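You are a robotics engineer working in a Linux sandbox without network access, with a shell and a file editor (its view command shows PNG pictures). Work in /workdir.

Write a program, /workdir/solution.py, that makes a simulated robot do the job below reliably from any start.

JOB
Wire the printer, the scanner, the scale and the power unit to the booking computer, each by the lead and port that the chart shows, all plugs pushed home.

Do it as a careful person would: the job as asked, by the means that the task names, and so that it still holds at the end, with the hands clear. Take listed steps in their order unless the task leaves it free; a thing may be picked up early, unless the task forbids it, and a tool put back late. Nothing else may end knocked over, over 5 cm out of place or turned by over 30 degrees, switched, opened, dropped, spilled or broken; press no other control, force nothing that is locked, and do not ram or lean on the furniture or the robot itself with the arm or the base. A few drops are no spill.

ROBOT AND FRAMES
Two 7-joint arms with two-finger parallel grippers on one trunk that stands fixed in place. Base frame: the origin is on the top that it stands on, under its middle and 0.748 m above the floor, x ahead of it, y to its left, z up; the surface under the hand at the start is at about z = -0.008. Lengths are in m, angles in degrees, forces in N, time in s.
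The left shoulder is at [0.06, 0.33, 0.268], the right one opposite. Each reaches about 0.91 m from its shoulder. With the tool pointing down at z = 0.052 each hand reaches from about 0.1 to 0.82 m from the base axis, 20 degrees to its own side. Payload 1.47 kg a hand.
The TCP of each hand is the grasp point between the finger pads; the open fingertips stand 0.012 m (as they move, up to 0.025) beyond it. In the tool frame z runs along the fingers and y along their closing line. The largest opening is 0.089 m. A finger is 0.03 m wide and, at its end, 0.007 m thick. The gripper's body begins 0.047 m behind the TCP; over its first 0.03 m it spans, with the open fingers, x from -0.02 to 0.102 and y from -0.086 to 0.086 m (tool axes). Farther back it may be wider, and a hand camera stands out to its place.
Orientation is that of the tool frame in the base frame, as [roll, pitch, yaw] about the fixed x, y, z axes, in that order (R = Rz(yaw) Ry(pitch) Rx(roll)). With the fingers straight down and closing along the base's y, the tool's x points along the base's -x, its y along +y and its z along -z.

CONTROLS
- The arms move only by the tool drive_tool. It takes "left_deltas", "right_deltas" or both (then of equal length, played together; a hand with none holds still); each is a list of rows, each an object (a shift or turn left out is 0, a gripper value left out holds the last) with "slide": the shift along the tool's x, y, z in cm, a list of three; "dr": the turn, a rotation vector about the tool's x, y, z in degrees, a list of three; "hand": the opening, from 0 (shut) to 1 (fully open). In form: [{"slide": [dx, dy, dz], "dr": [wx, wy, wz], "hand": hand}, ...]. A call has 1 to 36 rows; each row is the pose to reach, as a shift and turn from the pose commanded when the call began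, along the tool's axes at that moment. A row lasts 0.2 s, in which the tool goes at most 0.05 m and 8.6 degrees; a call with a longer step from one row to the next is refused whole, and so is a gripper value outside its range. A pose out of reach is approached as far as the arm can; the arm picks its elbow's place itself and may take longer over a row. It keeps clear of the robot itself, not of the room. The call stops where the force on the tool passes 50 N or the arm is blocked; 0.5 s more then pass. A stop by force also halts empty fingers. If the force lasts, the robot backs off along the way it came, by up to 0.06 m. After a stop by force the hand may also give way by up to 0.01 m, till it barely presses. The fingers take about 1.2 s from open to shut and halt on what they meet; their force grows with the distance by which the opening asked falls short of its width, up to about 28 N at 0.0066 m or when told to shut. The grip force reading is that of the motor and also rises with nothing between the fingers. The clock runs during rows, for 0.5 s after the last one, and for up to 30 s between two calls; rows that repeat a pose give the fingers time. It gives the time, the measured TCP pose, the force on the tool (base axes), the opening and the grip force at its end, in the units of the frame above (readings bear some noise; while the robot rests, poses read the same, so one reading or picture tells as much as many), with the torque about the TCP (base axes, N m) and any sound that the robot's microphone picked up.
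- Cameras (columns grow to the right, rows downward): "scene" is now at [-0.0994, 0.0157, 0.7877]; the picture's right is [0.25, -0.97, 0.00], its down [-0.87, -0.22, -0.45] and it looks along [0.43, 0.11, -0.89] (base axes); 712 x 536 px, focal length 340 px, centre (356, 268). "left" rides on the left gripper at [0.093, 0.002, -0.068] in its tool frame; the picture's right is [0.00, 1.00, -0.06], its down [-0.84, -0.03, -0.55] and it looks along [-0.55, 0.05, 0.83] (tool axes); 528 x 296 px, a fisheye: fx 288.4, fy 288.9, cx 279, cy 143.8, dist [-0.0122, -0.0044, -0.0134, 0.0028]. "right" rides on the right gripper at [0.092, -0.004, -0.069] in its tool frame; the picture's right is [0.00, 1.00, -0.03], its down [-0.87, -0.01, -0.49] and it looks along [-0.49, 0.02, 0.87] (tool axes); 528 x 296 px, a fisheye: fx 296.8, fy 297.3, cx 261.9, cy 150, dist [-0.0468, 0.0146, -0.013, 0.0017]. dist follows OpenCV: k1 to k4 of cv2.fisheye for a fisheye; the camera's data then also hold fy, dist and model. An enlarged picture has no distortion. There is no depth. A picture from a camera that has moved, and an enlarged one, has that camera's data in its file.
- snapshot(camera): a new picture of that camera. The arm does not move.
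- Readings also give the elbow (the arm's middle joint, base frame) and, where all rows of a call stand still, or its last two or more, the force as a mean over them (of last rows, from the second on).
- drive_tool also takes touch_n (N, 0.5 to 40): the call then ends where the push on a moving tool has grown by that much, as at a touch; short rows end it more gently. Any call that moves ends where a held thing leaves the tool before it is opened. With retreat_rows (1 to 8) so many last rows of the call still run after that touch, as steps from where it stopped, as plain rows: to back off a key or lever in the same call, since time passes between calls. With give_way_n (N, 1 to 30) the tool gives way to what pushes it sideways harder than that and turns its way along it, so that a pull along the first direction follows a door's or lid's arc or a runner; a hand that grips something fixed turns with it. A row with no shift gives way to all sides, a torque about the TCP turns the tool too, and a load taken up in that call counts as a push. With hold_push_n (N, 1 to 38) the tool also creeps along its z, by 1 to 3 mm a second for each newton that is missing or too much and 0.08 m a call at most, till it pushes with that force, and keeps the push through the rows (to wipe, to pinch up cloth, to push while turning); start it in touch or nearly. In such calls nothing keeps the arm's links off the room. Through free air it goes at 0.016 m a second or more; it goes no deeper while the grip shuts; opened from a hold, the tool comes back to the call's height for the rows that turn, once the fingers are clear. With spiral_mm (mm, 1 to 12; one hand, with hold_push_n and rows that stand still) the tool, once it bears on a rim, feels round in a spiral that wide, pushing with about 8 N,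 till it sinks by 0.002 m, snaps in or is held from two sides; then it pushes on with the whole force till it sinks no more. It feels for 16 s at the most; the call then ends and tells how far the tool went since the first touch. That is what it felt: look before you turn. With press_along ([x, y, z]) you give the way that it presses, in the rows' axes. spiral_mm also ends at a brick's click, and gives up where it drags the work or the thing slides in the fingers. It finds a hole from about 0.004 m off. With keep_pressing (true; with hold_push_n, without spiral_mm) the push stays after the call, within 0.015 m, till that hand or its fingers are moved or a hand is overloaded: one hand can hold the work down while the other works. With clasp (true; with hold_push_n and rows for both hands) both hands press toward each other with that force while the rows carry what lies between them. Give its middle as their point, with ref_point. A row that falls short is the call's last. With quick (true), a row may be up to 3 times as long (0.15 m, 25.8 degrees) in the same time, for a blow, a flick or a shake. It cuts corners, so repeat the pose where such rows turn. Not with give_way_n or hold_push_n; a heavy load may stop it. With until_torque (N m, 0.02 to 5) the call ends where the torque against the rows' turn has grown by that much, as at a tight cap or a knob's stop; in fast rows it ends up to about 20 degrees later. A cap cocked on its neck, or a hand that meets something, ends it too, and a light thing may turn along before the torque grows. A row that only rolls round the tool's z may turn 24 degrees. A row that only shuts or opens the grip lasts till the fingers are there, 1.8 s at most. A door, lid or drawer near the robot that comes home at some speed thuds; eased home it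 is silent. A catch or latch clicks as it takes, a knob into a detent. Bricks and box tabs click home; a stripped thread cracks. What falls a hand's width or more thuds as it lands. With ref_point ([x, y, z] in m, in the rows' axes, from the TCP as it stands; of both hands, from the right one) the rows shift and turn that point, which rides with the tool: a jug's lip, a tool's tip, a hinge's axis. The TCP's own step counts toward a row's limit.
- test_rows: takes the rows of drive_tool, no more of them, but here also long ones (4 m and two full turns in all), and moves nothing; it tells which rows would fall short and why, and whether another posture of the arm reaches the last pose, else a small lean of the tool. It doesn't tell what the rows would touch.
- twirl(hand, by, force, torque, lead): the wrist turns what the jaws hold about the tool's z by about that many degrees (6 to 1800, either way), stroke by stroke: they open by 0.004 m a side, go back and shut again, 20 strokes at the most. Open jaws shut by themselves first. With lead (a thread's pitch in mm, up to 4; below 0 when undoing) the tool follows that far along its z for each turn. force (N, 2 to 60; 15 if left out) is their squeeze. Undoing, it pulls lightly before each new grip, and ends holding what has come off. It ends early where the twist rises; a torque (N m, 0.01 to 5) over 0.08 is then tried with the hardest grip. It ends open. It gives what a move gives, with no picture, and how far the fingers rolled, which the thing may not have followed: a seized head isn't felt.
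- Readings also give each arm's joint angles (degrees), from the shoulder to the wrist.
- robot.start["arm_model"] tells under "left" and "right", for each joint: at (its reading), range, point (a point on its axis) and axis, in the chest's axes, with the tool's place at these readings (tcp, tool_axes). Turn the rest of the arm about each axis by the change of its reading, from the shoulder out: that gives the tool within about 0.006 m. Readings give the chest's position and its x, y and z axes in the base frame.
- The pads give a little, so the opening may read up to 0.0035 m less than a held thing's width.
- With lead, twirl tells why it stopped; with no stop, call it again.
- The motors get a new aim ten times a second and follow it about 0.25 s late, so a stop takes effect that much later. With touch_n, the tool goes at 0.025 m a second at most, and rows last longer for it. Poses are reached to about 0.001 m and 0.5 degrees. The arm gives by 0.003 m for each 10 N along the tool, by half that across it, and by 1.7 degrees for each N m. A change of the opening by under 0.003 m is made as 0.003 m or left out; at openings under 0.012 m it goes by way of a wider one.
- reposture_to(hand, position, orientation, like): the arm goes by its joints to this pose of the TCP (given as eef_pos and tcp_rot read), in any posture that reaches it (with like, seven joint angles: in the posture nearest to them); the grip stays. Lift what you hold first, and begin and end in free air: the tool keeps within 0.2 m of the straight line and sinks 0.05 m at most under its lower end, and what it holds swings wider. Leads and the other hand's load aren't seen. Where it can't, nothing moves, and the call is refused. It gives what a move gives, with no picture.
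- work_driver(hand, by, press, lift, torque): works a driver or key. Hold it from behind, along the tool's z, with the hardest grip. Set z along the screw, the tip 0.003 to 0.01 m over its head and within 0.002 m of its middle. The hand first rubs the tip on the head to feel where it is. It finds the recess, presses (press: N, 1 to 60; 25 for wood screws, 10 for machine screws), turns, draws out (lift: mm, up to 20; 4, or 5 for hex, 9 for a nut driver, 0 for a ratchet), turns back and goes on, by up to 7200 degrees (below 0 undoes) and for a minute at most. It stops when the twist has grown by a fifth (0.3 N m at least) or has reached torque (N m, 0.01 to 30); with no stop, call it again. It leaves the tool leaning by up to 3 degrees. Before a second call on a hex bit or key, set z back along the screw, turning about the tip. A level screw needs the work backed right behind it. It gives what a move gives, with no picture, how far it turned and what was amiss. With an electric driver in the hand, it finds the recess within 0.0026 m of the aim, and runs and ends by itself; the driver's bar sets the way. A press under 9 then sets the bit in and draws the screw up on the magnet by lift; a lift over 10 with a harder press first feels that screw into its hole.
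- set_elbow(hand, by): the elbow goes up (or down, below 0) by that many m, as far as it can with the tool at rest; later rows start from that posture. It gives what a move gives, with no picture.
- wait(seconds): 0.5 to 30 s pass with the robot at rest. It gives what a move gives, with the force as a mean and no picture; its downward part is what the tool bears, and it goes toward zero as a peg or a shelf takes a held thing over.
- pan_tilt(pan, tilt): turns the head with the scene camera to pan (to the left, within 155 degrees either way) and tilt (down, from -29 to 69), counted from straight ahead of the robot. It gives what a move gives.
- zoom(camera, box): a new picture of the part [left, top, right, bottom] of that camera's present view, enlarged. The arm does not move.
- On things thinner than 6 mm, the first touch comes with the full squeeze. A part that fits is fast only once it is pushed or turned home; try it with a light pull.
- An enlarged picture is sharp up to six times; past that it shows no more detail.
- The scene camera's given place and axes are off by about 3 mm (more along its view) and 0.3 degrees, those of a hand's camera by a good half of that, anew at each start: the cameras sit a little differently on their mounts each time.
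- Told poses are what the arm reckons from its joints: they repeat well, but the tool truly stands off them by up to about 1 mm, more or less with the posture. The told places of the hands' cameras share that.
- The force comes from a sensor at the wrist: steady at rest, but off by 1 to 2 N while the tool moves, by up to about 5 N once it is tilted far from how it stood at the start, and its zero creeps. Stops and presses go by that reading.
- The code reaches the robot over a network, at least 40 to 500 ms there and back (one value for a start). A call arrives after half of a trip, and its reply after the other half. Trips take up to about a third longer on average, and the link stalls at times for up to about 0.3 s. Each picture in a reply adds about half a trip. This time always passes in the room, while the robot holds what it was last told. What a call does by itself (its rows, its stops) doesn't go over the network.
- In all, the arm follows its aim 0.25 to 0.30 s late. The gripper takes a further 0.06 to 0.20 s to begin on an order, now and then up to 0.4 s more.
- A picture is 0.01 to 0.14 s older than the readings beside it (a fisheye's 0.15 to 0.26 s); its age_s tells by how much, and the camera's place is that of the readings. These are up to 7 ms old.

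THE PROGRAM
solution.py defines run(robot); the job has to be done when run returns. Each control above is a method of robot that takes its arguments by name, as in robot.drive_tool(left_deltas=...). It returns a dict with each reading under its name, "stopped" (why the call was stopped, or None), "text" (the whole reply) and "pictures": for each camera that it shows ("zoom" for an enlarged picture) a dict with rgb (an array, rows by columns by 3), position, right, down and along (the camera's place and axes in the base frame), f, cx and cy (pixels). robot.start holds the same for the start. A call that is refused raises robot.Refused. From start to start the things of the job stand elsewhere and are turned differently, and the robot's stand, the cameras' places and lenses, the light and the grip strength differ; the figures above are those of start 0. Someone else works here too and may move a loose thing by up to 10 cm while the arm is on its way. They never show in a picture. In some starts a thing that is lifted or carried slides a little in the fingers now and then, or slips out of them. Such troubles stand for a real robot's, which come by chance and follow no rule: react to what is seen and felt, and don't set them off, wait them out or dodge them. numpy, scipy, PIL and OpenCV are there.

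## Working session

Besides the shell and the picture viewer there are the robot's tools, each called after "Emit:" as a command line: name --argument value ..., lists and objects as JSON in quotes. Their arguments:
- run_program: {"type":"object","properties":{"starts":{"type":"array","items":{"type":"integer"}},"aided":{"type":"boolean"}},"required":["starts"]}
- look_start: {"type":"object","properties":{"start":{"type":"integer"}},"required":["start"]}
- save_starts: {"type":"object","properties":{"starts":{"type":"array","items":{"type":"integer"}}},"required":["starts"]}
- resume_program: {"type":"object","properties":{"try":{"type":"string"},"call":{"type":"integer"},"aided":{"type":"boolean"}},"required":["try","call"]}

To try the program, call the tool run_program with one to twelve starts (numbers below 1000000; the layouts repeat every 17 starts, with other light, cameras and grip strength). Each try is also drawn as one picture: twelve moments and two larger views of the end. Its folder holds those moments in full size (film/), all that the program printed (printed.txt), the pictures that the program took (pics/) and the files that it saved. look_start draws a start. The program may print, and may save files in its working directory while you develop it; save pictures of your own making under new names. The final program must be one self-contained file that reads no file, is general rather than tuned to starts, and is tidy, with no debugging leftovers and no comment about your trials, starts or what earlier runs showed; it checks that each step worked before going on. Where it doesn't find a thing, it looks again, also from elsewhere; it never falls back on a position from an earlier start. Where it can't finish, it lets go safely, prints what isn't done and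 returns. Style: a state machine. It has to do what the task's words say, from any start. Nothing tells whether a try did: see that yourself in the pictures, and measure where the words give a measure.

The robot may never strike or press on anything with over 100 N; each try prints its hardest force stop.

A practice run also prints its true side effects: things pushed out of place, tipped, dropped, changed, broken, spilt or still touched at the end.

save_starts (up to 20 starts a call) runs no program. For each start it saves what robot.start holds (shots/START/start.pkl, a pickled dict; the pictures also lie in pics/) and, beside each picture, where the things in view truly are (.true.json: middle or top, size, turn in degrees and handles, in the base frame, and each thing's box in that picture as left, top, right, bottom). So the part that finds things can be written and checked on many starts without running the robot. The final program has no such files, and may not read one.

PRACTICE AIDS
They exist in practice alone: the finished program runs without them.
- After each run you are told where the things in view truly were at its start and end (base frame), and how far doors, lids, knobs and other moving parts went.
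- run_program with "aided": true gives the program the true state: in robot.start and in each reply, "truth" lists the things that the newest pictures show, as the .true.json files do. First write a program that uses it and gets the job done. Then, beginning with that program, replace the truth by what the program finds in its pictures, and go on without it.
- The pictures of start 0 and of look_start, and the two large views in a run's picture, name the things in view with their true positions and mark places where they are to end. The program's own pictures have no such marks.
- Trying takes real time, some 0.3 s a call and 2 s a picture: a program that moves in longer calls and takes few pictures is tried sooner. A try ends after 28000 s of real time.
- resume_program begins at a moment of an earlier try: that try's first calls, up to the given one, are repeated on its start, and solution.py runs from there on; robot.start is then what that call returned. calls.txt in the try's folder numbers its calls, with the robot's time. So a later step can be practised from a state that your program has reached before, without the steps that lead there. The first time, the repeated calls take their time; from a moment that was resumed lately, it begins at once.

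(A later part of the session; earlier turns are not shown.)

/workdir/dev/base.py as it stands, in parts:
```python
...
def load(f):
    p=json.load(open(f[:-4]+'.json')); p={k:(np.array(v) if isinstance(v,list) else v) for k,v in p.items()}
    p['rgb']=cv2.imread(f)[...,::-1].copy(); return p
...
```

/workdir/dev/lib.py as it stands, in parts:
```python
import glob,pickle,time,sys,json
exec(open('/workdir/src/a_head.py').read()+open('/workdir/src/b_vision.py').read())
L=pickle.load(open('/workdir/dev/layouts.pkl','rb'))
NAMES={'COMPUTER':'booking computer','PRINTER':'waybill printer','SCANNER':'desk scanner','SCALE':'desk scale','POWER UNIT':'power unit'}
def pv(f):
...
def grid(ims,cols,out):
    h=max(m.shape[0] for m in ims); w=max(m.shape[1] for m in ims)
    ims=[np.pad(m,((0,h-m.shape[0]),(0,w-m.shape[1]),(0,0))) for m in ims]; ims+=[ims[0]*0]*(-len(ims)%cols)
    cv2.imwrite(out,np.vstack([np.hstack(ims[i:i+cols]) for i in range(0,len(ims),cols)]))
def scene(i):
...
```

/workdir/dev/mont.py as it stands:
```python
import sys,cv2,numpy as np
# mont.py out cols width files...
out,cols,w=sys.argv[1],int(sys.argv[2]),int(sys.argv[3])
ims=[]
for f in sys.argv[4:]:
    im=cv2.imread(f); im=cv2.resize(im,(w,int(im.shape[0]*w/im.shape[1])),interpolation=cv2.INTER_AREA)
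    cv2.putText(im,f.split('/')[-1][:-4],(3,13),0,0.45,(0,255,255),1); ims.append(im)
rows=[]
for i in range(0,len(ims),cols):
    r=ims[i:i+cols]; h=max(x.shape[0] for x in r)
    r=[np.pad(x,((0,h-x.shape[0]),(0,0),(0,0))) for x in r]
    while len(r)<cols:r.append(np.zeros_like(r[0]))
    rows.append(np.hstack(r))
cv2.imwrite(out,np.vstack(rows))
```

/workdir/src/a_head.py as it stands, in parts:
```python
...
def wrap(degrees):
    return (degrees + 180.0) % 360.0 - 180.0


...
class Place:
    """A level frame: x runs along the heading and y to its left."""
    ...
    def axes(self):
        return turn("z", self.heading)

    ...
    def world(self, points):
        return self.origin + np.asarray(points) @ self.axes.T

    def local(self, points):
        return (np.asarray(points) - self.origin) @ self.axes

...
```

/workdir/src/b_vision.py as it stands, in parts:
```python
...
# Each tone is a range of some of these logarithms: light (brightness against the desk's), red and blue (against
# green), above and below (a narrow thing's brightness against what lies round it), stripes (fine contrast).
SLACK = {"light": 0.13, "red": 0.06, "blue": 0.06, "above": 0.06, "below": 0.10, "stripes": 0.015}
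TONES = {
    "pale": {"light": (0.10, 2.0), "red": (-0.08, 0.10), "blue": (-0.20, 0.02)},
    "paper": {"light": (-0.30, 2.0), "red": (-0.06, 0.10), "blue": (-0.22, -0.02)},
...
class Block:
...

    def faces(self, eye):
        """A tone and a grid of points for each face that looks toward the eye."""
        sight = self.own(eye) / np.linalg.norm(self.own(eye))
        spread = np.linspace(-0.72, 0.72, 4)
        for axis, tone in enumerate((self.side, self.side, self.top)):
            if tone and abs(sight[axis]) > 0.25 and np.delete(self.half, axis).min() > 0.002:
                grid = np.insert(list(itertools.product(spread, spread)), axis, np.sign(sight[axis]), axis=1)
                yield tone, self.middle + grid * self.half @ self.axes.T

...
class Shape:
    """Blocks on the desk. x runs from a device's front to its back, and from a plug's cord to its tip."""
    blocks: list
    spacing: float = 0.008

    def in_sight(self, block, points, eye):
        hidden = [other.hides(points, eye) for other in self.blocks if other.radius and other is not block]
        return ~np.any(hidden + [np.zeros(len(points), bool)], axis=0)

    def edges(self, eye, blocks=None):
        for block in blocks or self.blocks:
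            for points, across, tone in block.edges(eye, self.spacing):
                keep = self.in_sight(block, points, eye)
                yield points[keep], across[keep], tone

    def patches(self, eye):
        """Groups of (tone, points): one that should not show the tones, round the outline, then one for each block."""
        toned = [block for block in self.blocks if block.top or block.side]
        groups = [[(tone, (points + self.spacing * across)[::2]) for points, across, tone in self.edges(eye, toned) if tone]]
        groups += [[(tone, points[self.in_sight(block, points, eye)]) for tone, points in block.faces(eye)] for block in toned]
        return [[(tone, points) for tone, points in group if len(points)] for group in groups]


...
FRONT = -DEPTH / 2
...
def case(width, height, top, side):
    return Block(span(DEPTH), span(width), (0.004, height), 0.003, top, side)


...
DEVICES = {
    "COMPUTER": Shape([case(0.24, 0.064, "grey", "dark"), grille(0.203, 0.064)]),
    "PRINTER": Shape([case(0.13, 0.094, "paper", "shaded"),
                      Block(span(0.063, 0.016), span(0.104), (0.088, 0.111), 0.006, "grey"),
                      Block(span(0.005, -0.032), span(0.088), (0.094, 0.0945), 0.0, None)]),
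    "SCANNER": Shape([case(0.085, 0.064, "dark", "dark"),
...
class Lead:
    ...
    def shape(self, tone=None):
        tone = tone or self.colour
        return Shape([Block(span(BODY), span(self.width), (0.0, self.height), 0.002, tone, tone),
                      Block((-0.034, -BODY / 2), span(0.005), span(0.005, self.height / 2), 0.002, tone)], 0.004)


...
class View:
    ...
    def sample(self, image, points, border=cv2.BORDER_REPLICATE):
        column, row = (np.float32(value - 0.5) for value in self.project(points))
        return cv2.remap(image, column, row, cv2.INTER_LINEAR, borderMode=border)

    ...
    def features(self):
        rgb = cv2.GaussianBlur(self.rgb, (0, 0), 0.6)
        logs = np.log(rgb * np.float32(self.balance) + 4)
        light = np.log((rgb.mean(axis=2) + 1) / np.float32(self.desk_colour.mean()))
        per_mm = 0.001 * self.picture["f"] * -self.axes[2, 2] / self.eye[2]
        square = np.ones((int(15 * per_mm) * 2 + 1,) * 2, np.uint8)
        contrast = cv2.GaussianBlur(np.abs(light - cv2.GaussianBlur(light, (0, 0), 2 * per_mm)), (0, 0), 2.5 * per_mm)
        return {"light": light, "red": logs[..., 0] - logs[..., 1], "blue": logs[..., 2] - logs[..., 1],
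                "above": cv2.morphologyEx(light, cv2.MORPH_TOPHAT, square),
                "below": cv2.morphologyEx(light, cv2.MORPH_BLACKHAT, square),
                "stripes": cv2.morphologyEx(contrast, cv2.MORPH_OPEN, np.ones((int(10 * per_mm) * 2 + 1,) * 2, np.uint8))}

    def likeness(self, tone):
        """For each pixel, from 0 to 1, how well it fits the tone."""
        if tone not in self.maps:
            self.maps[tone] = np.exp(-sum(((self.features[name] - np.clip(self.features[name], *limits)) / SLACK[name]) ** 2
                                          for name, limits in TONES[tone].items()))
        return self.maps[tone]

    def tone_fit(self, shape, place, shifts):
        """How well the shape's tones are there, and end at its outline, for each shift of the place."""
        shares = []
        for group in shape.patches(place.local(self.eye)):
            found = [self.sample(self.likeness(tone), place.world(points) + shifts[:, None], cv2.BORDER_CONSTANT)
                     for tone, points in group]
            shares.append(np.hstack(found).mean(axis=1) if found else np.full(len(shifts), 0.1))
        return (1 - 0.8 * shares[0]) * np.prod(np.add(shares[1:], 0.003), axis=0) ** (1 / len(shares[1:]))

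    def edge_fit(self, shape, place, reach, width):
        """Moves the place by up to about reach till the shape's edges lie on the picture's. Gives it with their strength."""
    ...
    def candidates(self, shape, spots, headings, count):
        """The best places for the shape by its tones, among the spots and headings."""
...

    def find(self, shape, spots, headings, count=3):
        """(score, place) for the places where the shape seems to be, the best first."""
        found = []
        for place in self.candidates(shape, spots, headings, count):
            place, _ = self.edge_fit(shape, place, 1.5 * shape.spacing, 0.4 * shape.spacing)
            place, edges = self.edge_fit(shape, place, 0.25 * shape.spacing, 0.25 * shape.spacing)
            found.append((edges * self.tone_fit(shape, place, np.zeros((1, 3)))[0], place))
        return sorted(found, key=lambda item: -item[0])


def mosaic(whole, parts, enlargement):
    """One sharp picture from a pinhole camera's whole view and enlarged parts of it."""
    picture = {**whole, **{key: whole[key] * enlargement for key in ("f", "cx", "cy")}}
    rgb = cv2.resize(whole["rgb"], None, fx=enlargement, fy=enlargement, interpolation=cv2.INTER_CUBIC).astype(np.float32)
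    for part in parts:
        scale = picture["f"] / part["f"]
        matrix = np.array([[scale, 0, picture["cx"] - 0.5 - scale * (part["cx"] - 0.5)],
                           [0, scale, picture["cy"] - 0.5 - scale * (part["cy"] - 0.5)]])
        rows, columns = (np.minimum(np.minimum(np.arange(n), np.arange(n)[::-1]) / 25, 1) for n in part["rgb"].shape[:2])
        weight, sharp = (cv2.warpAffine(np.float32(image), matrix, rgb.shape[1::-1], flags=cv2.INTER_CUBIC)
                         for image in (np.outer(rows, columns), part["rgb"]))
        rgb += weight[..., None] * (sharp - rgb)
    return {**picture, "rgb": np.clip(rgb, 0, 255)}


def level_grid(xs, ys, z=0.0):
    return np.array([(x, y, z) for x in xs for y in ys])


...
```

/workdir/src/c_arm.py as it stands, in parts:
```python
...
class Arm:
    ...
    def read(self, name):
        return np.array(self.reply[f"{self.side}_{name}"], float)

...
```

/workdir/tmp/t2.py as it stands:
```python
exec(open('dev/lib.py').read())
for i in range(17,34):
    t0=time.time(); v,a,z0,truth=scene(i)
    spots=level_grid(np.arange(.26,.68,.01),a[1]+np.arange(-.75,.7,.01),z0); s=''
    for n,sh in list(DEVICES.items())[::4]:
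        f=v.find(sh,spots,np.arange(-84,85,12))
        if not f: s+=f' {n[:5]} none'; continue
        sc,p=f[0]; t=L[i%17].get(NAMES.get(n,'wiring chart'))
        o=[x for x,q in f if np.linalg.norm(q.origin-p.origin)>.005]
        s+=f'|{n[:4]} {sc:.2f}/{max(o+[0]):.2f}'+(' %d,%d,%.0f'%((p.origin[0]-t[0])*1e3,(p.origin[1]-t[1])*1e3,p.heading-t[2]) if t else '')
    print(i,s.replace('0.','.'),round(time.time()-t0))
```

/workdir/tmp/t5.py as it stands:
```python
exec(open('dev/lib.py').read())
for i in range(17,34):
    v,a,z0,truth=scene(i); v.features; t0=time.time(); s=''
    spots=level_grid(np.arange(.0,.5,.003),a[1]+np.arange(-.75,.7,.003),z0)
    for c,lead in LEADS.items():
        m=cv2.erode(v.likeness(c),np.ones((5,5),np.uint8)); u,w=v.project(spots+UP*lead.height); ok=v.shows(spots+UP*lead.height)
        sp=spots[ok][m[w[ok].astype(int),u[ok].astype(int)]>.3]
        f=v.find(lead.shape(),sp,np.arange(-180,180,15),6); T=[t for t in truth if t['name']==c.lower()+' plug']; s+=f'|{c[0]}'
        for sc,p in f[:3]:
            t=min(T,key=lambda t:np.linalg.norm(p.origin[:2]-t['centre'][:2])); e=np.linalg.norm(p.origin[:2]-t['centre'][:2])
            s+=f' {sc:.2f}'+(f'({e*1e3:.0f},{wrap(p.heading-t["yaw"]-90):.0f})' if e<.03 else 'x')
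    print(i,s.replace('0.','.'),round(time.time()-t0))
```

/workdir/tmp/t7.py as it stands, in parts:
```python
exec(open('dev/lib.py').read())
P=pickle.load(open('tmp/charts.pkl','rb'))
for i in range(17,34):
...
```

View /workdir/tmp/a.png

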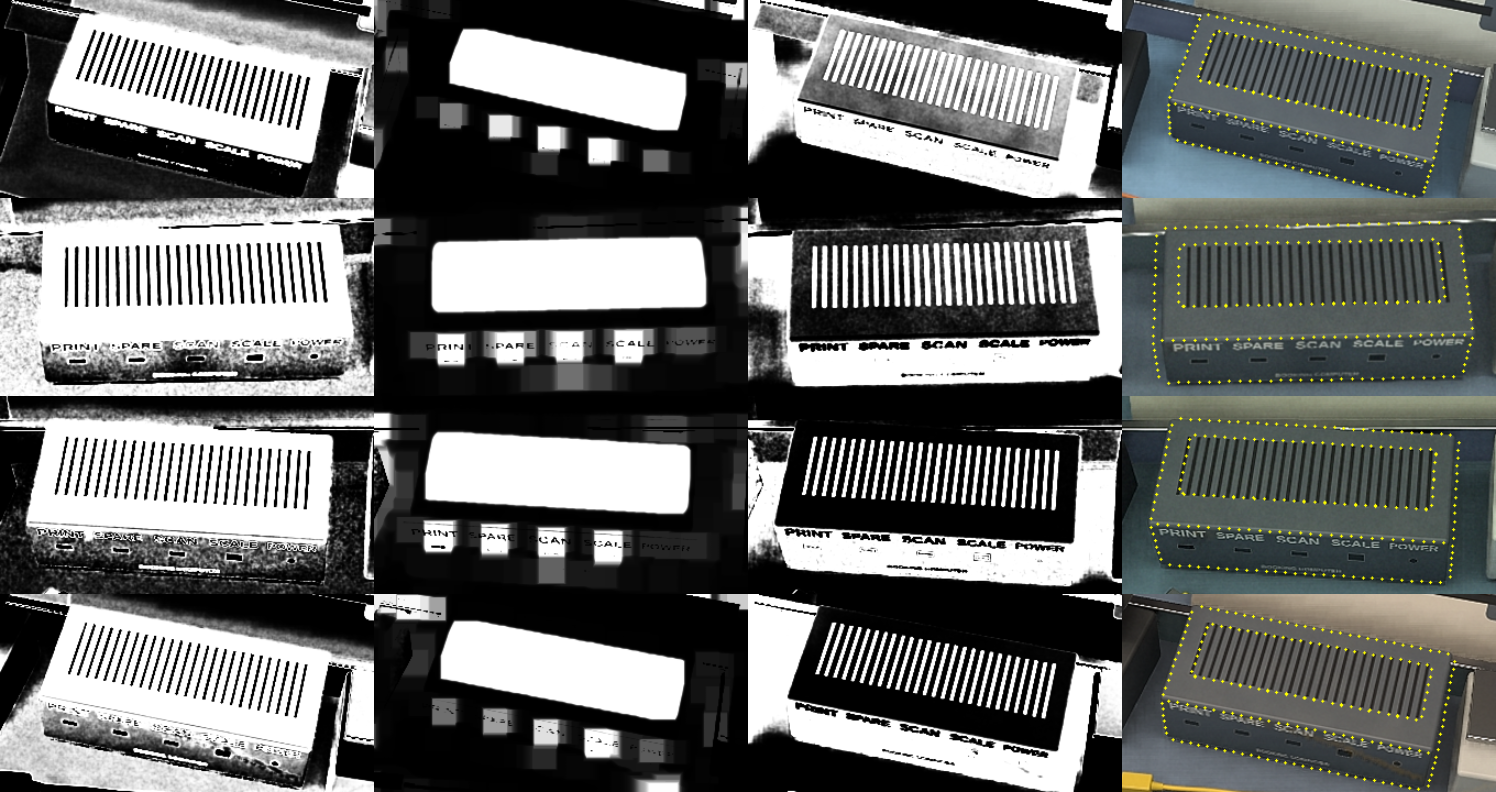

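```bash
cd /workdir; python - <<'E'
s=open('src/b_vision.py').read()
s=s.replace('''    def faces(self, eye):''','''    def faces(self, eye, spacing):''')
s=s.replace('''        spread = np.linspace(-0.72, 0.72, 4)
''','''        spreads = [np.linspace(-1, 1, max(int(half / spacing), 4)) * max(half - 0.7 * spacing, 0.7 * half) for half in self.half]
''')
s=s.replace('''                grid = np.insert(list(itertools.product(spread, spread)), axis, np.sign(sight[axis]), axis=1)
                yield tone, self.middle + grid * self.half @ self.axes.T''','''                grid = itertools.product(*spreads[:axis], [np.sign(sight[axis]) * self.half[axis]], *spreads[axis + 1:])
                yield tone, self.middle + np.array(list(grid)) @ self.axes.T''')
s=s.replace('block.faces(eye)]','block.faces(eye, self.spacing)]')
s=s.replace('case(0.24, 0.064, "grey", "dark")','case(0.24, 0.064, None, "dark")')
open('src/b_vision.py','w').write(s)
E
sed -i 's/for n,sh in list(DEVICES.items())\[::4\]:/for n,sh in list(DEVICES.items()):/; s/>.005/>.015/' tmp/t2.py; python tmp/t2.py
```

```text
17 |COMP .41/.25 4,2,0|PRIN .55/.17 7,3,-1|SCAN .40/.17 3,1,-1|SCAL .37/.12 4,-1,-0|POWE .52/.28 7
18 |COMP .47/.36 -4,1,0|PRIN .50/.19 -4,-2,-0|SCAN .38/.15 -6,-3,0|SCAL .40/.22 -1,-1,1|POWE .57/.00 7
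19 |COMP .35/.34 -7,-28,-0|PRIN .59/.27 -7,-1,-1|SCAN .36/.00 -10,0,-0|SCAL .40/.12 -7,0,0|POWE .53/.26 -8,0,1 7
20 |COMP .39/.33|PRIN .47/.20 -12,0,0|SCAN .39/.12 -15,0,1|SCAL .40/.14 -8,0,0|POWE .48/.22 7
21 |COMP .39/.34 5,3,0|PRIN .56/.20 6,2,0|SCAN .35/.16 3,1,-1|SCAL .43/.14 7,0,0|POWE .48/.24 7
22 |COMP .44/.35 0,-1,0|PRIN .54/.12 0,-3,1|SCAN .39/.00 -1,-4,0|SCAL .45/.15 2,-5,-0|POWE .30/.19 0,-6,1 7
23 |COMP .43/.38 0,1,-0|PRIN .45/.08 4,1,0|SCAN .39/.16 0,0,1|SCAL .43/.12 2,-1,0|POWE .46/.18 7
24 |COMP .38/.32|PRIN .56/.19 2,-3,-1|SCAN .33/.17 0,-3,-1|SCAL .40/.20 1,-4,-0|POWE .34/.23 0,-4,0 7
25 |COMP .37/.31 -2,0,-0|PRIN .41/.13 0,-10,0|SCAN .43/.13 -3,-8,-0|SCAL .36/.12 2,0,1|POWE .49/.15 0,0,1 8
26 |COMP .38/.36 2,21,0|PRIN .53/.30 1,2,-0|SCAN .37/.08 -2,2,0|SCAL .39/.12 0,2,-0|POWE .51/.25 7
27 |COMP .44/.36 0,5,0|PRIN .52/.18 0,3,-1|SCAN .45/.13 -2,4,0|SCAL .45/.16 1,2,0|POWE .49/.21 7
28 |COMP .39/.33 11,2,0|PRIN .57/.26 12,2,-0|SCAN .40/.15 9,1,-1|SCAL .41/.09 13,0,-1|POWE .36/.14 7
29 |COMP .38/.25 1,-1,-1|PRIN .56/.00 4,-4,0|SCAN .32/.12 1,-4,0|SCAL .44/.00|POWE .49/.00 7
30 |COMP .40/.32 -8,6,-0|PRIN .50/.27 -4,4,-1|SCAN .31/.00 -8,4,-0|SCAL .40/.15 -8,5,-0|POWE .48/.20 7
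31 |COMP .40/.34 -5,3,1|PRIN .58/.23 -6,1,0|SCAN .39/.16 -7,1,0|SCAL .40/.12 -1,0,-0|POWE .53/.25 -1,0,1 7
32 |COMP .42/.40 1,5,0|PRIN .40/.26 3,2,-0|SCAN .32/.17 0,3,0|SCAL .41/.16 3,3,-1|POWE .50/.20 7
33 |COMP .37/.31 0,-2,-0|PRIN .50/.15 3,-5,0|SCAN .32/.14 0,-5,-2|SCAL .38/.14 0,-2,-0|POWE .51/.30 -1,-2,0 7
```

```bash
cd /workdir; python - <<'E'
s=open('src/b_vision.py').read()
i=s.index('    def find(self'); j=s.index('def mosaic')
s=s[:i]+'''    def find(self, shape, spots, headings, count=3):
        """(score, place) for the places where the shape seems to be, the best first."""
        found, steps = [], np.arange(-8, 9) * shape.spacing / 2
        for place in self.candidates(shape, spots, headings, count):
            place = next(self.candidates(shape, place.world(level_grid(steps, steps)), place.heading + np.arange(-9, 10, 3), 1), place)
            place, _ = self.edge_fit(shape, place, 1.2 * shape.spacing, 0.4 * shape.spacing)
            place, edges = self.edge_fit(shape, place, 0.25 * shape.spacing, 0.25 * shape.spacing)
            found.append((edges * self.tone_fit(shape, place, np.zeros((1, 3)))[0], place))
        found.sort(key=lambda item: -item[0])
        return [(score, place) for rank, (score, place) in enumerate(found)
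                if all(np.linalg.norm(place.origin - better.origin) > 0.03 for _, better in found[:rank])]


'''+s[j:]
open('src/b_vision.py','w').write(s)
E
python tmp/t2.py | cut -c1-150; python tmp/t5.py
```

```text
17 |COMP .41/.00 4,2,0|PRIN .55/.24 7,3,-1|SCAN .40/.00 3,1,-1|SCAL .37/.00 4,-1,-0|POWE .52/.00 7
18 |COMP .47/.00 -4,1,0|PRIN .51/.15 -4,-2,-0|SCAN .38/.00 -6,-2,1|SCAL .40/.00 -1,-1,1|POWE .57/.00 7
19 |COMP .36/.35 -9,2,-0|PRIN .59/.00 -7,0,-1|SCAN .36/.00 -10,0,0|SCAL .40/.00 -7,0,0|POWE .53/.00 -8,0,1 8
20 |COMP .39/.00|PRIN .47/.18 -12,0,0|SCAN .39/.00 -15,0,1|SCAL .40/.00 -8,0,0|POWE .48/.00 8
21 |COMP .39/.00 5,3,0|PRIN .56/.00 6,2,-0|SCAN .35/.00 3,1,-0|SCAL .43/.00 7,0,0|POWE .48/.00 7
22 |COMP .44/.34 0,-1,0|PRIN .54/.14 1,-3,1|SCAN .39/.00 -1,-3,-1|SCAL .45/.00 2,-5,-0|POWE .30/.00 0,-6,1 7
23 |COMP .43/.00 0,1,-0|PRIN .45/.16 4,2,0|SCAN .37/.00 0,1,-0|SCAL .43/.00 2,-1,0|POWE .46/.00 7
24 |COMP .38/.32|PRIN .56/.00 2,-3,-1|SCAN .33/.00 0,-3,-1|SCAL .40/.00 1,-4,-0|POWE .34/.00 0,-4,0 7
25 |COMP .38/.00 -2,0,-0|PRIN .41/.17 0,-10,0|SCAN .43/.00 -3,-8,-0|SCAL .36/.00 2,0,1|POWE .50/.00 0,0,1 8
26 |COMP .44/.00 0,5,0|PRIN .53/.30 1,2,-0|SCAN .37/.00 -1,2,0|SCAL .39/.00 0,2,-0|POWE .51/.00 8
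27 |COMP .44/.00 0,5,0|PRIN .52/.18 0,3,-1|SCAN .45/.00 -2,4,0|SCAL .45/.00 1,2,0|POWE .49/.00 8
28 |COMP .39/.00 11,2,0|PRIN .57/.25 12,2,-0|SCAN .40/.00 10,1,-1|SCAL .41/.00 13,0,-1|POWE .36/.00 8
29 |COMP .38/.33 1,-1,-1|PRIN .56/.00 4,-4,-0|SCAN .32/.00 1,-4,0|SCAL .44/.00|POWE .49/.00 8
30 |COMP .40/.30 -8,6,-0|PRIN .50/.20 -4,4,-1|SCAN .31/.00 -8,4,-0|SCAL .40/.00 -8,5,-0|POWE .48/.00 8
31 |COMP .40/.00 -5,3,1|PRIN .58/.23 -6,1,0|SCAN .39/.00 -7,1,0|SCAL .40/.00 -1,0,-0|POWE .53/.00 -2,0,1 8
32 |COMP .42/.00 1,5,0|PRIN .40/.27 3,2,-0|SCAN .32/.00 0,3,0|SCAL .41/.00 3,3,-1|POWE .50/.00 7
33 |COMP .37/.00 0,-2,-0|PRIN .51/.00 3,-5,0|SCAN .32/.00 0,-5,-2|SCAL .38/.00 0,-2,-1|POWE .51/.00 -1,-2,0 7
17 |W .52(7,-0) .37x .26x|O .61(7,-1) .49(3,-1) .20x|Y .60(2,-1) .55(5,-0)|B .63(4,-2) .57(2,0) .27x 4
18 |W .61(5,-0) .44(5,-0) .35x|O .53(4,-0) .47(6,1) .19x|Y .58(2,-1) .54(5,-2) .16x|B .64(5,-1) .60(5,0) .31x 4
19 |W .63(7,-0) .39(7,-1) .37x|O .55(8,-0) .55(8,-0) .17x|Y .64(7,-1) .57(9,-0) .10x|B .54(8,-1) .51(7,1) .23x 4
20 |W .48(12,-1) .44(10,-1) .42x|O .59(9,0) .34(9,-1) .20x|Y .61(10,1) .57(12,0)|B .56(9,2) .56(11,1) .39x 4
21 |W .55(5,-1) .50(7,-0) .38x|O .56(7,-1) .54(7,0) .05x|Y .60(7,-2) .56(7,-1)|B .58(7,-1) .54(6,1) .15x 4
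22 |W .28x .23x .17x|O .52(3,-0) .51(5,0) .13x|Y .57(6,-1) .56(6,-1)|B .63(6,1) .54(4,-1) .41x 4
23 |W .42(3,-1) .37(2,0) .30x|O .58(4,-2) .53(2,-0) .18x|Y .58(1,-1) .53(2,-0) .13x|B .61(2,-2) .59(3,0) .22x 4
24 |W .39(3,0) .26x .24x|O .50(5,-3) .46(3,-0) .09x|Y .63(2,-1) .53(5,-1) .10x|B .60(3,0) .59(4,0) .27x 4
25 |W .45(7,-1) .40(8,1) .39x|O .52(5,1) .50(8,-0) .16x|Y .60(2,1) .54(7,-0) .15x|B .58(8,-3) .57(4,2) .31x 4
26 |W .60(2,-1) .56(3,-0) .39x|O .64(3,-1) .60(2,-3) .26x|Y .69(2,-1) .68(5,0)|B .67(3,-3) .63(3,-1) .16x 4
27 |W .41(4,1) .35x .28x|O .64(4,-1) .55(2,0) .20x|Y .65(4,-1) .58(1,-0)|B .54(2,2) .53(2,-1) .20x 4
28 |W .63(11,-1) .33x .33x|O .62(12,-1) .57(11,-0) .23x|Y .63(12,-0) .62(12,-1)|B .62(12,-3) .60(10,1) .34x 4
29 |W .50(6,-1) .32x .21x|O .56(6,-0) .53(5,-1) .19x|Y .55(5,-2) .54(7,-1)|B .57(5,-0) .55(5,-0) .14x 4
30 |W .32x .31x .28x|O .56(10,-2) .55(9,-1) .07x|Y .70(12,-0) .49(8,-2)|B .62(10,2) .60(9,-0) .31x 4
31 |W .63(4,0) .39x .33x|O .58(3,-1) .42(7,-2) .18x|Y .65(3,0) .60(5,0)|B .57(3,0) .54(5,0) .39x 4
32 |W .64(2,-0) .47(4,1) .46x|O .57(4,-1) .54(5,-1) .18x|Y .58(3,0) .48(6,-1) .16x|B .61(3,-1) .61(5,0) .21x 4
33 |W .49(6,-2) .46(5,-1) .39x|O .61(6,-1) .54(5,-2) .22x|Y .68(1,-1) .59(6,-1) .06x|B .62(3,-0) .57(4,-1) .26x 4
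```

```bash
cd /workdir; python - <<'E'
s=open('src/b_vision.py').read()
s=s.replace('''# green), above and below (a narrow thing's brightness against what lies round it), stripes (fine contrast).
SLACK = {"light": 0.13, "red": 0.06, "blue": 0.06, ''','''# green), tint (their distance from the desk's), above and below (a narrow thing's brightness against what lies
# round it), stripes (fine contrast).
SLACK = {"light": 0.13, "red": 0.06, "blue": 0.06, "tint": 0.05, ''')
s=s.replace('''    "pale": {''','''    "desk": {"light": (-0.80, 0.25), "tint": (0.0, 0.07), "above": (0.0, 0.2)},
    "pale": {''')
s=s.replace('''    spacing: float = 0.008
''','''    spacing: float = 0.008
    ground: str = None
''')
s=s.replace('''        return [[(tone, points) for tone, points in group if len(points)] for group in groups]''','''        if self.ground:
            groups += [[(self.ground, (points + 1.5 * self.spacing * across)[np.sign(across[:, 1].round(2)) == side])
                        for points, across, tone in self.edges(eye, toned) if tone] for side in (1, -1)]
        return [[(tone, points) for tone, points in group if len(points)] for group in groups]''')
s=s.replace('''0.002, tone)], 0.004)''','''0.002, tone)], 0.004, "desk")''')
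s=s.replace('''        logs = np.log(rgb * np.float32(self.balance) + 4)
''','''        logs, desk = (np.log(np.float32(colour) * np.float32(self.balance) + 4) for colour in (rgb, self.desk_colour))
        red, blue = logs[..., 0] - logs[..., 1], logs[..., 2] - logs[..., 1]
''')
s=s.replace('''{"light": light, "red": logs[..., 0] - logs[..., 1], "blue": logs[..., 2] - logs[..., 1],''','''{"light": light, "red": red, "blue": blue, "tint": np.hypot(red - desk[0] + desk[1], blue - desk[2] + desk[1]),''')
s=s.replace('''** (1 / len(shares[1:]))''','''** 0.5''')
open('src/b_vision.py','w').write(s)
E
python tmp/t5.py;  python tmp/t2.py | cut -c1-150
```

```text
17 |W .43(7,-0) .08x .05x|O .60(7,-1) .49(3,-1) .05x|Y .43(2,-1) .34(5,-0)|B .61(4,-2) .53(2,0) 6
18 |W .62(5,-0) .44(5,-0)|O .54(4,-0) .47(6,1) .05x|Y .53(2,-1) .16(5,-1)|B .64(5,-1) .60(5,0) .14x 6
19 |W .63(7,-1) .39(7,-1)|O .55(8,-0) .53(8,-0)|Y .64(7,-1) .25(9,-0) .18x|B .50(7,1) .20x .16(8,-177) 7
20 |W .44(10,-1) .41(12,-1)|O .59(9,-0) .31(9,-1)|Y .20(10,0) .10x .10x|B .57(9,2) .57(11,1) .16x 6
21 |W .55(5,-1) .50(7,-0)|O .56(7,-1) .50(7,0)|Y .60(7,-2) .43(7,-1)|B .54(6,1) 6
22 |W .41(4,-1) .37(5,-1)|O .44(5,-0) .41(4,-0)|Y .54(6,-1) .13(12,-2)|B .32(6,-179) .21x .18x 6
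23 |W .38(3,-3) .21(3,-1)|O .48(4,-2) .11(2,-0) .05x|Y .58(1,4)|B .61(2,-2) .59(3,0) .28x 6
24 |W .39(3,0) .39(3,-1) .01x|O .46(3,-0) .05x .00x|Y .62(2,-1) .15(5,-1)|B .21(3,-0) .14x .07x 6
25 |W .44(7,-0) .40(8,1) .26x|O .48(8,-0) .15x .15(6,1)|Y .55(7,-0) .54(2,1)|B .58(8,-3) .57(4,2) 7
26 |W .60(2,-1) .57(3,-1)|O .64(3,-1) .44(2,-2)|Y .68(5,0) .63(2,-1) .23x|B .64(3,-1) .37(3,-3) .21x 6
27 |W .41(3,0) .14(3,-1) .09x|O .64(4,-1) .54(2,0) .06x|Y .64(4,-1) .18(1,-0)|B .53(3,0) .31(2,-1) .26x 7
28 |W .63(11,-1) .51(11,-0) .15x|O .63(12,-1) .17(12,0) .09x|Y .63(12,-0) .58(12,-1) .15x|B .60(10,1) .35(12,-5) 6
29 |W .50(6,-1) .02x .02x|O .30(5,-0) .04x .02(6,-0)|Y .51(7,-1) .49(5,-2)|B .58(5,-2) .24x 6
30 |W .37(10,-3) .29(9,-1)|O .27(9,-1) .03x .03(10,-2)|Y .59(12,0) .28(8,-2)|B .49(10,2) .12x .04x 6
31 |W .63(4,0) .19x .19x|O .39(7,-2) .36(3,-1) .20x|Y .34(5,0) .13x .13x|B .57(3,-0) .55(5,0) .15x 6
32 |W .55(2,-0) .19x .12(4,1)|O .57(4,-1) .55(5,-1) .16x|Y .59(3,0) .48(6,-0)|B .62(3,-1) .61(5,0) .28x 6
33 |W .49(6,-2) .42(5,-1) .06x|O .56(6,-2) .06x .05x|Y .50(6,-1) .20(1,-1) .11x|B .32(3,-0) .20x .13x 6
17 |COMP .41/.00 4,2,0|PRIN .55/.24 7,3,-1|SCAN .39/.00 3,1,-1|SCAL .34/.00 4,-1,-0|POWE .52/.00 7
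18 |COMP .47/.00 -4,1,0|PRIN .51/.15 -4,-2,-0|SCAN .35/.00 -6,-2,1|SCAL .37/.00 -1,-1,1|POWE .57/.00 7
19 |COMP .36/.35 -9,2,-0|PRIN .59/.00 -7,0,-1|SCAN .33/.00 -10,0,0|SCAL .36/.00 -7,0,0|POWE .53/.00 -8,0,1 7
20 |COMP .39/.00|PRIN .47/.18 -12,0,0|SCAN .37/.00 -15,0,1|SCAL .36/.00 -8,0,0|POWE .48/.00 8
21 |COMP .39/.00 5,3,0|PRIN .56/.00 6,2,-0|SCAN .31/.00 3,1,-0|SCAL .39/.00 7,0,0|POWE .48/.00 7
22 |COMP .44/.34 0,-1,0|PRIN .54/.14 1,-3,1|SCAN .36/.00 -1,-3,-1|SCAL .41/.00 2,-5,-0|POWE .30/.00 0,-6,1 7
23 |COMP .43/.00 0,1,-0|PRIN .45/.16 4,2,0|SCAN .36/.00 0,1,-0|SCAL .39/.00 2,-1,0|POWE .46/.00 7
24 |COMP .38/.32|PRIN .56/.00 2,-3,-1|SCAN .31/.00 0,-3,-1|SCAL .37/.00 1,-4,-0|POWE .34/.00 0,-4,0 7
25 |COMP .38/.00 -2,0,-0|PRIN .41/.17 0,-10,0|SCAN .40/.00 -3,-8,-0|SCAL .33/.00 2,0,2|POWE .50/.00 0,0,1 8
26 |COMP .44/.00 0,5,0|PRIN .53/.30 1,2,-0|SCAN .35/.00 -1,2,0|SCAL .33/.00 0,2,-0|POWE .51/.00 8
27 |COMP .44/.00 0,5,0|PRIN .52/.18 0,3,-1|SCAN .44/.00 -2,4,0|SCAL .41/.00 1,2,0|POWE .49/.00 8
28 |COMP .39/.00 11,2,0|PRIN .57/.25 12,2,-0|SCAN .38/.00 10,1,-1|SCAL .37/.00 13,0,-1|POWE .36/.00 8
29 |COMP .38/.33 1,-1,-1|PRIN .56/.00 4,-4,-0|SCAN .30/.00 1,-4,0|SCAL .41/.00|POWE .49/.00 7
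30 |COMP .40/.30 -8,6,-0|PRIN .50/.20 -4,4,-1|SCAN .28/.00 -8,4,-0|SCAL .36/.00 -8,5,-0|POWE .48/.00 8
31 |COMP .40/.00 -5,3,1|PRIN .58/.23 -6,1,0|SCAN .36/.00 -7,1,0|SCAL .37/.00 -1,0,-0|POWE .53/.00 -2,0,1 8
32 |COMP .42/.00 1,5,0|PRIN .40/.27 3,2,-0|SCAN .31/.00 0,3,0|SCAL .37/.00 3,3,-1|POWE .50/.00 8
33 |COMP .37/.00 0,-2,-0|PRIN .51/.00 3,-5,0|SCAN .29/.00 0,-5,-2|SCAL .36/.00 0,-2,-0|POWE .51/.00 -1,-2,0 7
```

```bash
cd /workdir; cat > tmp/t8.py <<'E'
exec(open('dev/lib.py').read())
ims=[]
for i in (30,24,22):
    v,a,z0,truth=scene(i)
    P=np.stack(np.meshgrid(np.arange(.55,.08,-.002),a[1]+np.arange(.5,-.55,-.002),[z0],indexing='ij'),-1)[:,:,0]
    ims.append(v.sample(v.rgb,P).astype(np.uint8)[...,::-1])
    f=v.features
    ims.append(np.dstack([np.uint8(255*v.sample(v.likeness('desk'),P))]*3))
    ims.append(np.uint8(np.clip(np.dstack([v.sample(f['tint'],P)/.2,v.sample(f['above'],P)/.4,-v.sample(f['light'],P)/1.2]),0,1)*255))
grid(ims,3,'tmp/a.png')
E
python tmp/t8.py
```

```text
(no output)
```

View /workdir/tmp/a.png

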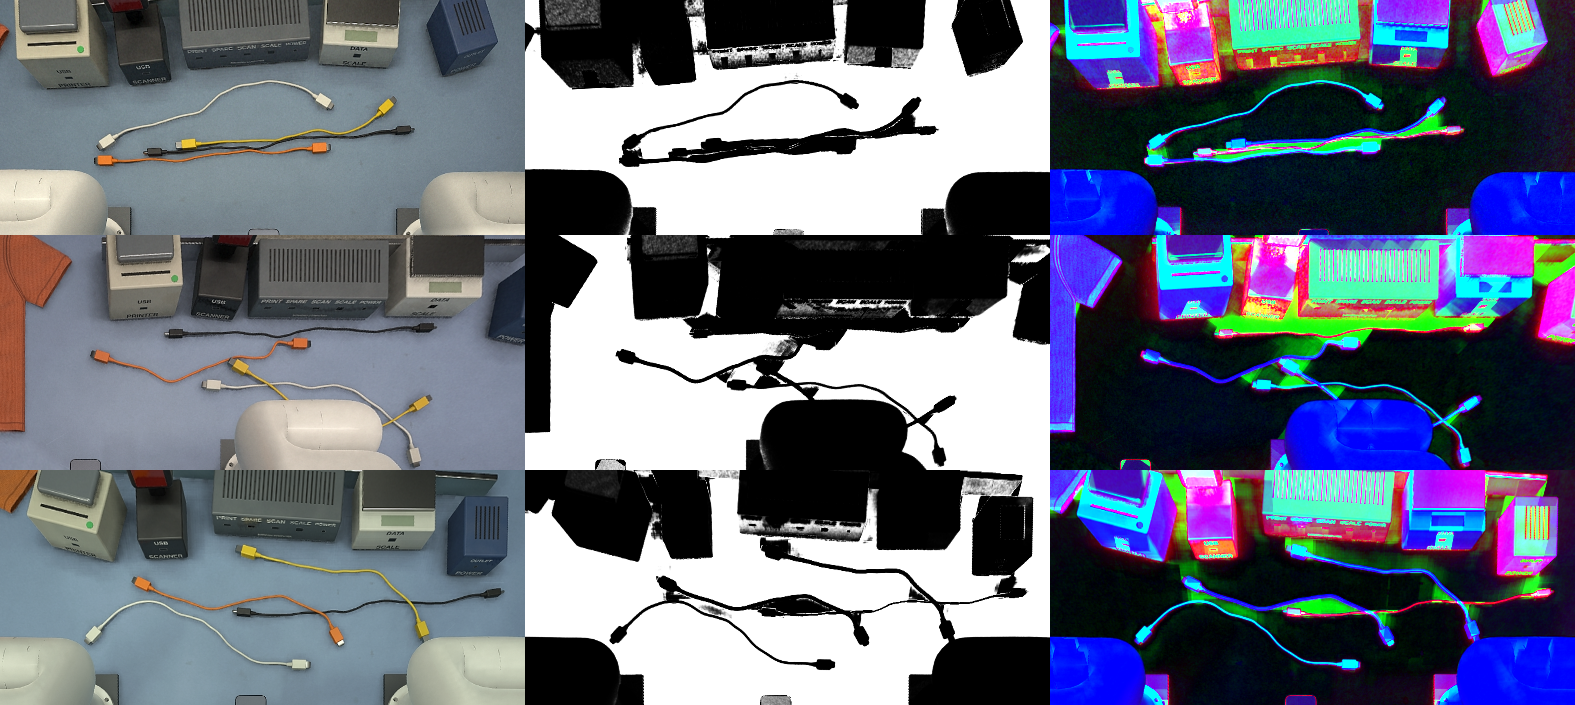

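```bash
cd /workdir; sed -i 's/"desk": {"light": (-0.80, 0.25), "tint": (0.0, 0.07), "above": (0.0, 0.2)}/"desk": {"light": (-0.70, 0.18), "tint": (0.0, 0.07)}/' src/b_vision.py; python tmp/t5.py
```

```text
17 |W .45(7,-0) .09x .08x|O .60(7,-1) .50(3,-1) .05x|Y .61(2,-1) .56(5,-0)|B .63(4,-2) .59(3,-1) 6
18 |W .62(5,-0) .44(5,-0) .12x|O .54(4,-0) .47(6,1) .05x|Y .57(2,-1) .40(5,-1)|B .64(5,-1) .60(5,0) .14x 6
19 |W .63(7,-0) .39(7,-1)|O .55(8,-0) .55(8,-0)|Y .64(7,-1) .56(9,-0)|B .54(8,-1) .50(7,1) 7
20 |W .45(10,-1) .41(12,-1)|O .59(9,-0) .31(9,-1)|Y .61(10,1) .57(12,0)|B .57(9,2) .57(11,1) .16x 6
21 |W .55(5,-1) .50(7,-0)|O .56(7,-1) .54(7,0)|Y .60(7,-2) .54(7,-1)|B .58(7,-1) .54(6,1) 6
22 |W .41(4,-1) .37(5,-1)|O .52(4,-0) .52(5,0)|Y .57(6,-1) .54(6,-1)|B .63(6,1) .52(4,-1) 6
23 |W .42(3,-1) .38(3,-3)|O .58(4,-2) .48(2,-0) .05x|Y .58(1,-0) .53(2,-0)|B .61(2,-2) .59(3,0) .30x 6
24 |W .39(3,0) .39(3,-1) .01x|O .50(5,-3) .46(3,-0)|Y .62(2,-1) .40(5,-1)|B .60(3,0) .59(4,0) 6
25 |W .46(7,-0) .40(8,1) .26x|O .52(5,1) .50(8,-0)|Y .60(2,1) .55(7,-0)|B .58(8,-3) .57(4,2) 6
26 |W .60(2,-1) .57(3,-0)|O .64(3,-1) .44(2,-2)|Y .69(2,-1) .68(5,0)|B .67(3,-3) .64(3,-1) .26x 6
27 |W .41(3,0) .17(3,-1) .10x|O .64(4,-1) .54(2,0) .06x|Y .65(4,-1) .58(1,-0)|B .54(2,2) .53(2,-1) .27x 6
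28 |W .63(11,-1) .56(11,-0) .20x|O .63(12,-1) .28(12,0) .06x|Y .63(12,-0) .62(12,-1) .15x|B .62(12,-3) .60(10,1) 6
29 |W .50(6,-1) .21x|O .52(5,-1) .32(6,-0) .01x|Y .54(5,-2) .51(7,-1)|B .57(5,-0) .55(5,-0) 6
30 |W .40(9,-1) .37(10,-3)|O .57(10,-2) .54(9,-1)|Y .70(12,-0) .43(8,-2)|B .62(10,2) .25x .16x 6
31 |W .63(4,0) .19x .14x|O .40(7,-2) .40(3,-1)|Y .66(3,0) .58(5,-0) .16x|B .57(3,-0) .55(5,0) .10x 6
32 |W .55(2,-0) .47(4,1) .17x|O .57(4,-1) .55(5,-1) .16x|Y .59(3,0) .48(6,-0)|B .62(3,-1) .61(5,0) .28x 7
33 |W .49(6,-2) .43(5,-1) .09x|O .62(6,-1) .56(6,-2)|Y .67(1,-1) .58(6,-1) .17x|B .62(3,-0) .53(3,-0) .20x 7
```

```bash
cd /workdir; cat > tmp/t9.py <<'E'
exec(open('dev/lib.py').read())
P=pickle.load(open('tmp/charts.pkl','rb')); D={}
for i in range(17,34):
    v,a,z0,truth=scene(i); spots=level_grid(np.arange(.26,.68,.01),a[1]+np.arange(-.75,.7,.01),z0)
    d={n:v.find(sh,spots,np.arange(-84,85,12))[0][1] for n,sh in DEVICES.items()}; D[i]={n:(p.origin,p.heading) for n,p in d.items()}
    c=Place(d['COMPUTER'].origin,P[i][1]); s=f'{i} y{c.origin[1]:.2f} x{c.origin[0]:.2f} dh{d["COMPUTER"].heading-c.heading:.0f} '
    for n in list(d)[1:]: q=c.local(d[n].origin); s+=f'{n[:4]}({q[0]*1e3:.0f},{q[1]*1e3:.0f},{d[n].heading-c.heading:.0f}) '
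    for t in truth:
        if 'plug' in t['name']:
            q=c.local(np.array(t['centre'])); 
            if FRONT-q[0]<.075: s+=f'| {t["name"][0]} d{(FRONT-q[0])*1e3:.0f} y{q[1]*1e3:.0f} h{wrap(t["yaw"]+90-c.heading):.0f}'
    print(s)
pickle.dump(D,open('tmp/devs.pkl','wb'))
E
python tmp/t9.py
```

```text
17 y0.11 x0.47 dh1 PRIN(-11,359,33) SCAN(-60,185,2) SCAL(-23,-226,2) POWE(-29,-412,16) | y d46 y56 h83
18 y-0.06 x0.46 dh-3 PRIN(-14,362,21) SCAN(-4,219,9) SCAL(13,-232,-4) POWE(1,-395,-35) | y d51 y-306 h-122| b d74 y215 h128
19 y-0.04 x0.48 dh-0 PRIN(-48,366,36) SCAN(-1,191,-0) SCAL(-22,-224,-9) POWE(-13,-383,5) | b d34 y85 h133
20 y0.14 x0.45 dh6 PRIN(-22,343,-4) SCAN(6,199,-8) SCAL(-2,-224,-3) POWE(16,-374,0) | y d24 y66 h92| y d9 y-340 h-88| b d53 y-456 h-85
21 y-0.04 x0.47 dh-3 PRIN(-20,375,55) SCAN(11,191,4) SCAL(13,-219,-0) POWE(-0,-397,-2) | o d52 y233 h52| o d39 y-137 h-124| y d62 y-254 h-91| b d25 y144 h61
22 y-0.05 x0.47 dh-0 PRIN(-57,367,-11) SCAN(-56,214,4) SCAL(-6,-223,3) POWE(-49,-386,3) | y d33 y52 h78
23 y0.14 x0.47 dh-0 PRIN(148,288,-7) SCAN(-41,200,2) SCAL(10,-221,-0) POWE(-19,-424,-48) | o d44 y387 h84| y d66 y-341 h-58
24 y-0.44 x0.44 dh-2 PRIN(9,331,2) SCAN(2,184,-8) SCAL(-0,-225,-2) POWE(-55,-408,-12) | o d69 y413 h72| o d52 y22 h-92| b d27 y267 h90| b d26 y-228 h-90
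25 y-0.01 x0.47 dh-3 PRIN(-24,374,-1) SCAN(1,209,14) SCAL(-13,-214,-7) POWE(-2,-381,-66) | y d30 y133 h85| y d66 y-273 h-95
26 y-0.01 x0.47 dh-5 PRIN(-2,346,-12) SCAN(-5,201,-15) SCAL(-9,-225,-5) POWE(-17,-421,11) | o d66 y320 h87| y d35 y88 h52| y d73 y-305 h-95
27 y-0.01 x0.47 dh-1 PRIN(-17,365,-41) SCAN(-27,205,-18) SCAL(-4,-225,-1) POWE(-25,-407,-48) | y d66 y49 h77| y d60 y-280 h-22
28 y0.05 x0.49 dh-1 PRIN(-56,360,-21) SCAN(-72,197,0) SCAL(-23,-235,-5) POWE(-17,-433,-44) | y d43 y73 h65
29 y-0.25 x0.48 dh-1 PRIN(15,325,3) SCAN(-31,192,2) SCAL(6,-227,3) POWE(-14,-420,45) | o d67 y302 h98| o d32 y-102 h-69| y d58 y35 h89
30 y0.04 x0.47 dh1 PRIN(-20,338,-1) SCAN(-25,194,3) SCAL(-16,-219,-7) POWE(-41,-413,15) | w d75 y-154 h-126
31 y0.02 x0.46 dh-0 PRIN(-42,362,35) SCAN(-4,190,-4) SCAL(-16,-225,-2) POWE(-6,-375,-4) | y d20 y36 h87| y d37 y-370 h-93
32 y0.12 x0.47 dh-0 PRIN(-2,320,-4) SCAN(-14,193,-7) SCAL(-13,-212,2) POWE(-28,-369,-15) | y d57 y125 h97
33 y-0.41 x0.46 dh-1 PRIN(2,334,3) SCAN(-13,194,2) SCAL(-30,-227,1) POWE(-55,-415,9) | o d32 y-2 h-81
```

```bash
cd /workdir; ls runs/010_start0 runs/010_start0/film runs/011_start4 | head -60; python dev/mont.py tmp/a.png 4 400 $(ls runs/010_start0/film/* | sed -n '1p;4p;8p;12p') $(ls runs/011_start4/film/* | sed -n '1p;4p;8p;12p') $(ls runs/009_start0/film/* | sed -n '1p;4p;8p;12p')
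```

```text
runs/010_start0:
calls.txt
film
film.png
pics
printed.txt
solution.py

runs/010_start0/film:
00_0s.png
01_7s.png
02_7s.png
03_13s.png
04_18s.png
05_24s.png
06_24s.png
07_29s.png
08_34s.png
09_34s.png
10_34s.png
11_35s.png

runs/011_start4:
calls.txt
film
film.png
pics
printed.txt
solution.py
```

View /workdir/tmp/a.png

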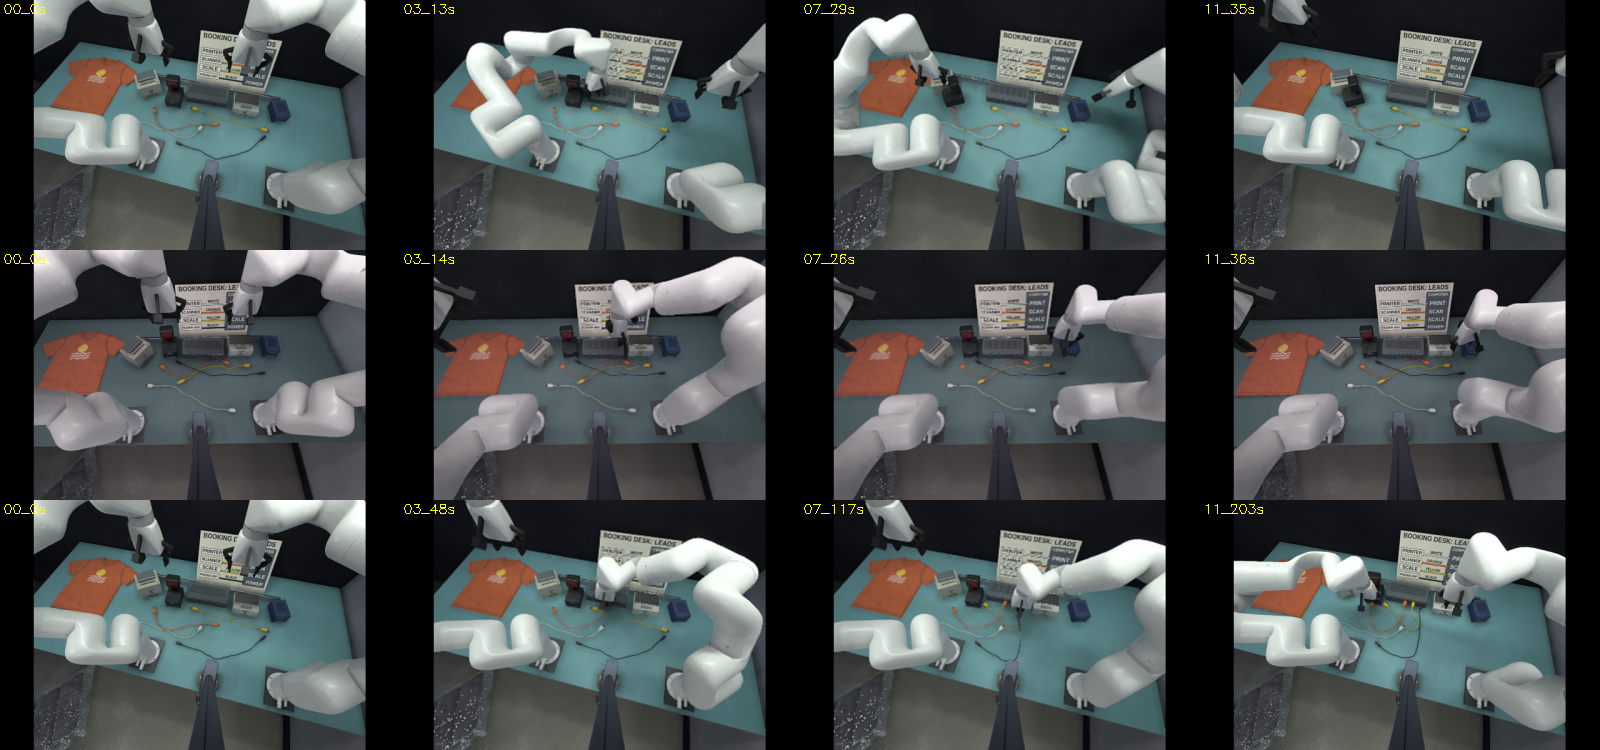

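```bash
cd /workdir; ls runs/00[6789]_start0/pics/*.png | tr '\n' ' '; python dev/mont.py tmp/a.png 4 400 $(ls runs/00[789]_start0/pics/*zoom*.png | head -12)
```

```text
runs/006_start0/pics/000_left.png runs/006_start0/pics/000_right.png runs/006_start0/pics/000_scene.png runs/006_start0/pics/021_right.png runs/006_start0/pics/023_right.png runs/006_start0/pics/025_right.png runs/006_start0/pics/029_right.png runs/006_start0/pics/030_zoom.png runs/006_start0/pics/031_scene.png runs/006_start0/pics/032_zoom.png runs/006_start0/pics/033_right.png runs/006_start0/pics/060_right.png runs/007_start0/pics/000_left.png runs/007_start0/pics/000_right.png runs/007_start0/pics/000_scene.png runs/007_start0/pics/014_right.png runs/007_start0/pics/027_right.png runs/007_start0/pics/040_right.png runs/007_start0/pics/053_left.png runs/007_start0/pics/066_left.png runs/008_start0/pics/000_left.png runs/008_start0/pics/000_right.png runs/008_start0/pics/000_scene.png runs/008_start0/pics/008_right.png runs/008_start0/pics/017_right.png runs/008_start0/pics/044_right.png runs/008_start0/pics/049_right.png runs/008_start0/pics/050_right.png runs/008_start0/pics/060_right.png runs/008_start0/pics/080_right.png runs/008_start0/pics/085_right.png runs/008_start0/pics/086_right.png runs/008_start0/pics/095_right.png runs/008_start0/pics/118_right.png runs/008_start0/pics/123_right.png runs/009_start0/pics/000_left.png runs/009_start0/pics/000_right.png runs/009_start0/pics/000_scene.png runs/009_start0/pics/008_right.png runs/009_start0/pics/017_right.png runs/009_start0/pics/038_right.png runs/009_start0/pics/039_right.png runs/009_start0/pics/049_right.png runs/009_start0/pics/078_right.png runs/009_start0/pics/079_right.png runs/009_start0/pics/088_right.png runs/009_start0/pics/112_right.png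 runs/009_start0/pics/115_left.png runs/009_start0/pics/124_left.png runs/009_start0/pics/155_left.png ls: cannot access 'runs/00[789]_start0/pics/*zoom*.png': No such file or directory
Traceback (most recent call last):
  File "/workdir/dev/mont.py", line 14, in <module>
    cv2.imwrite(out,np.vstack(rows))
                    ~~~~~~~~~^^^^^^
ValueError: need at least one array to concatenate
```

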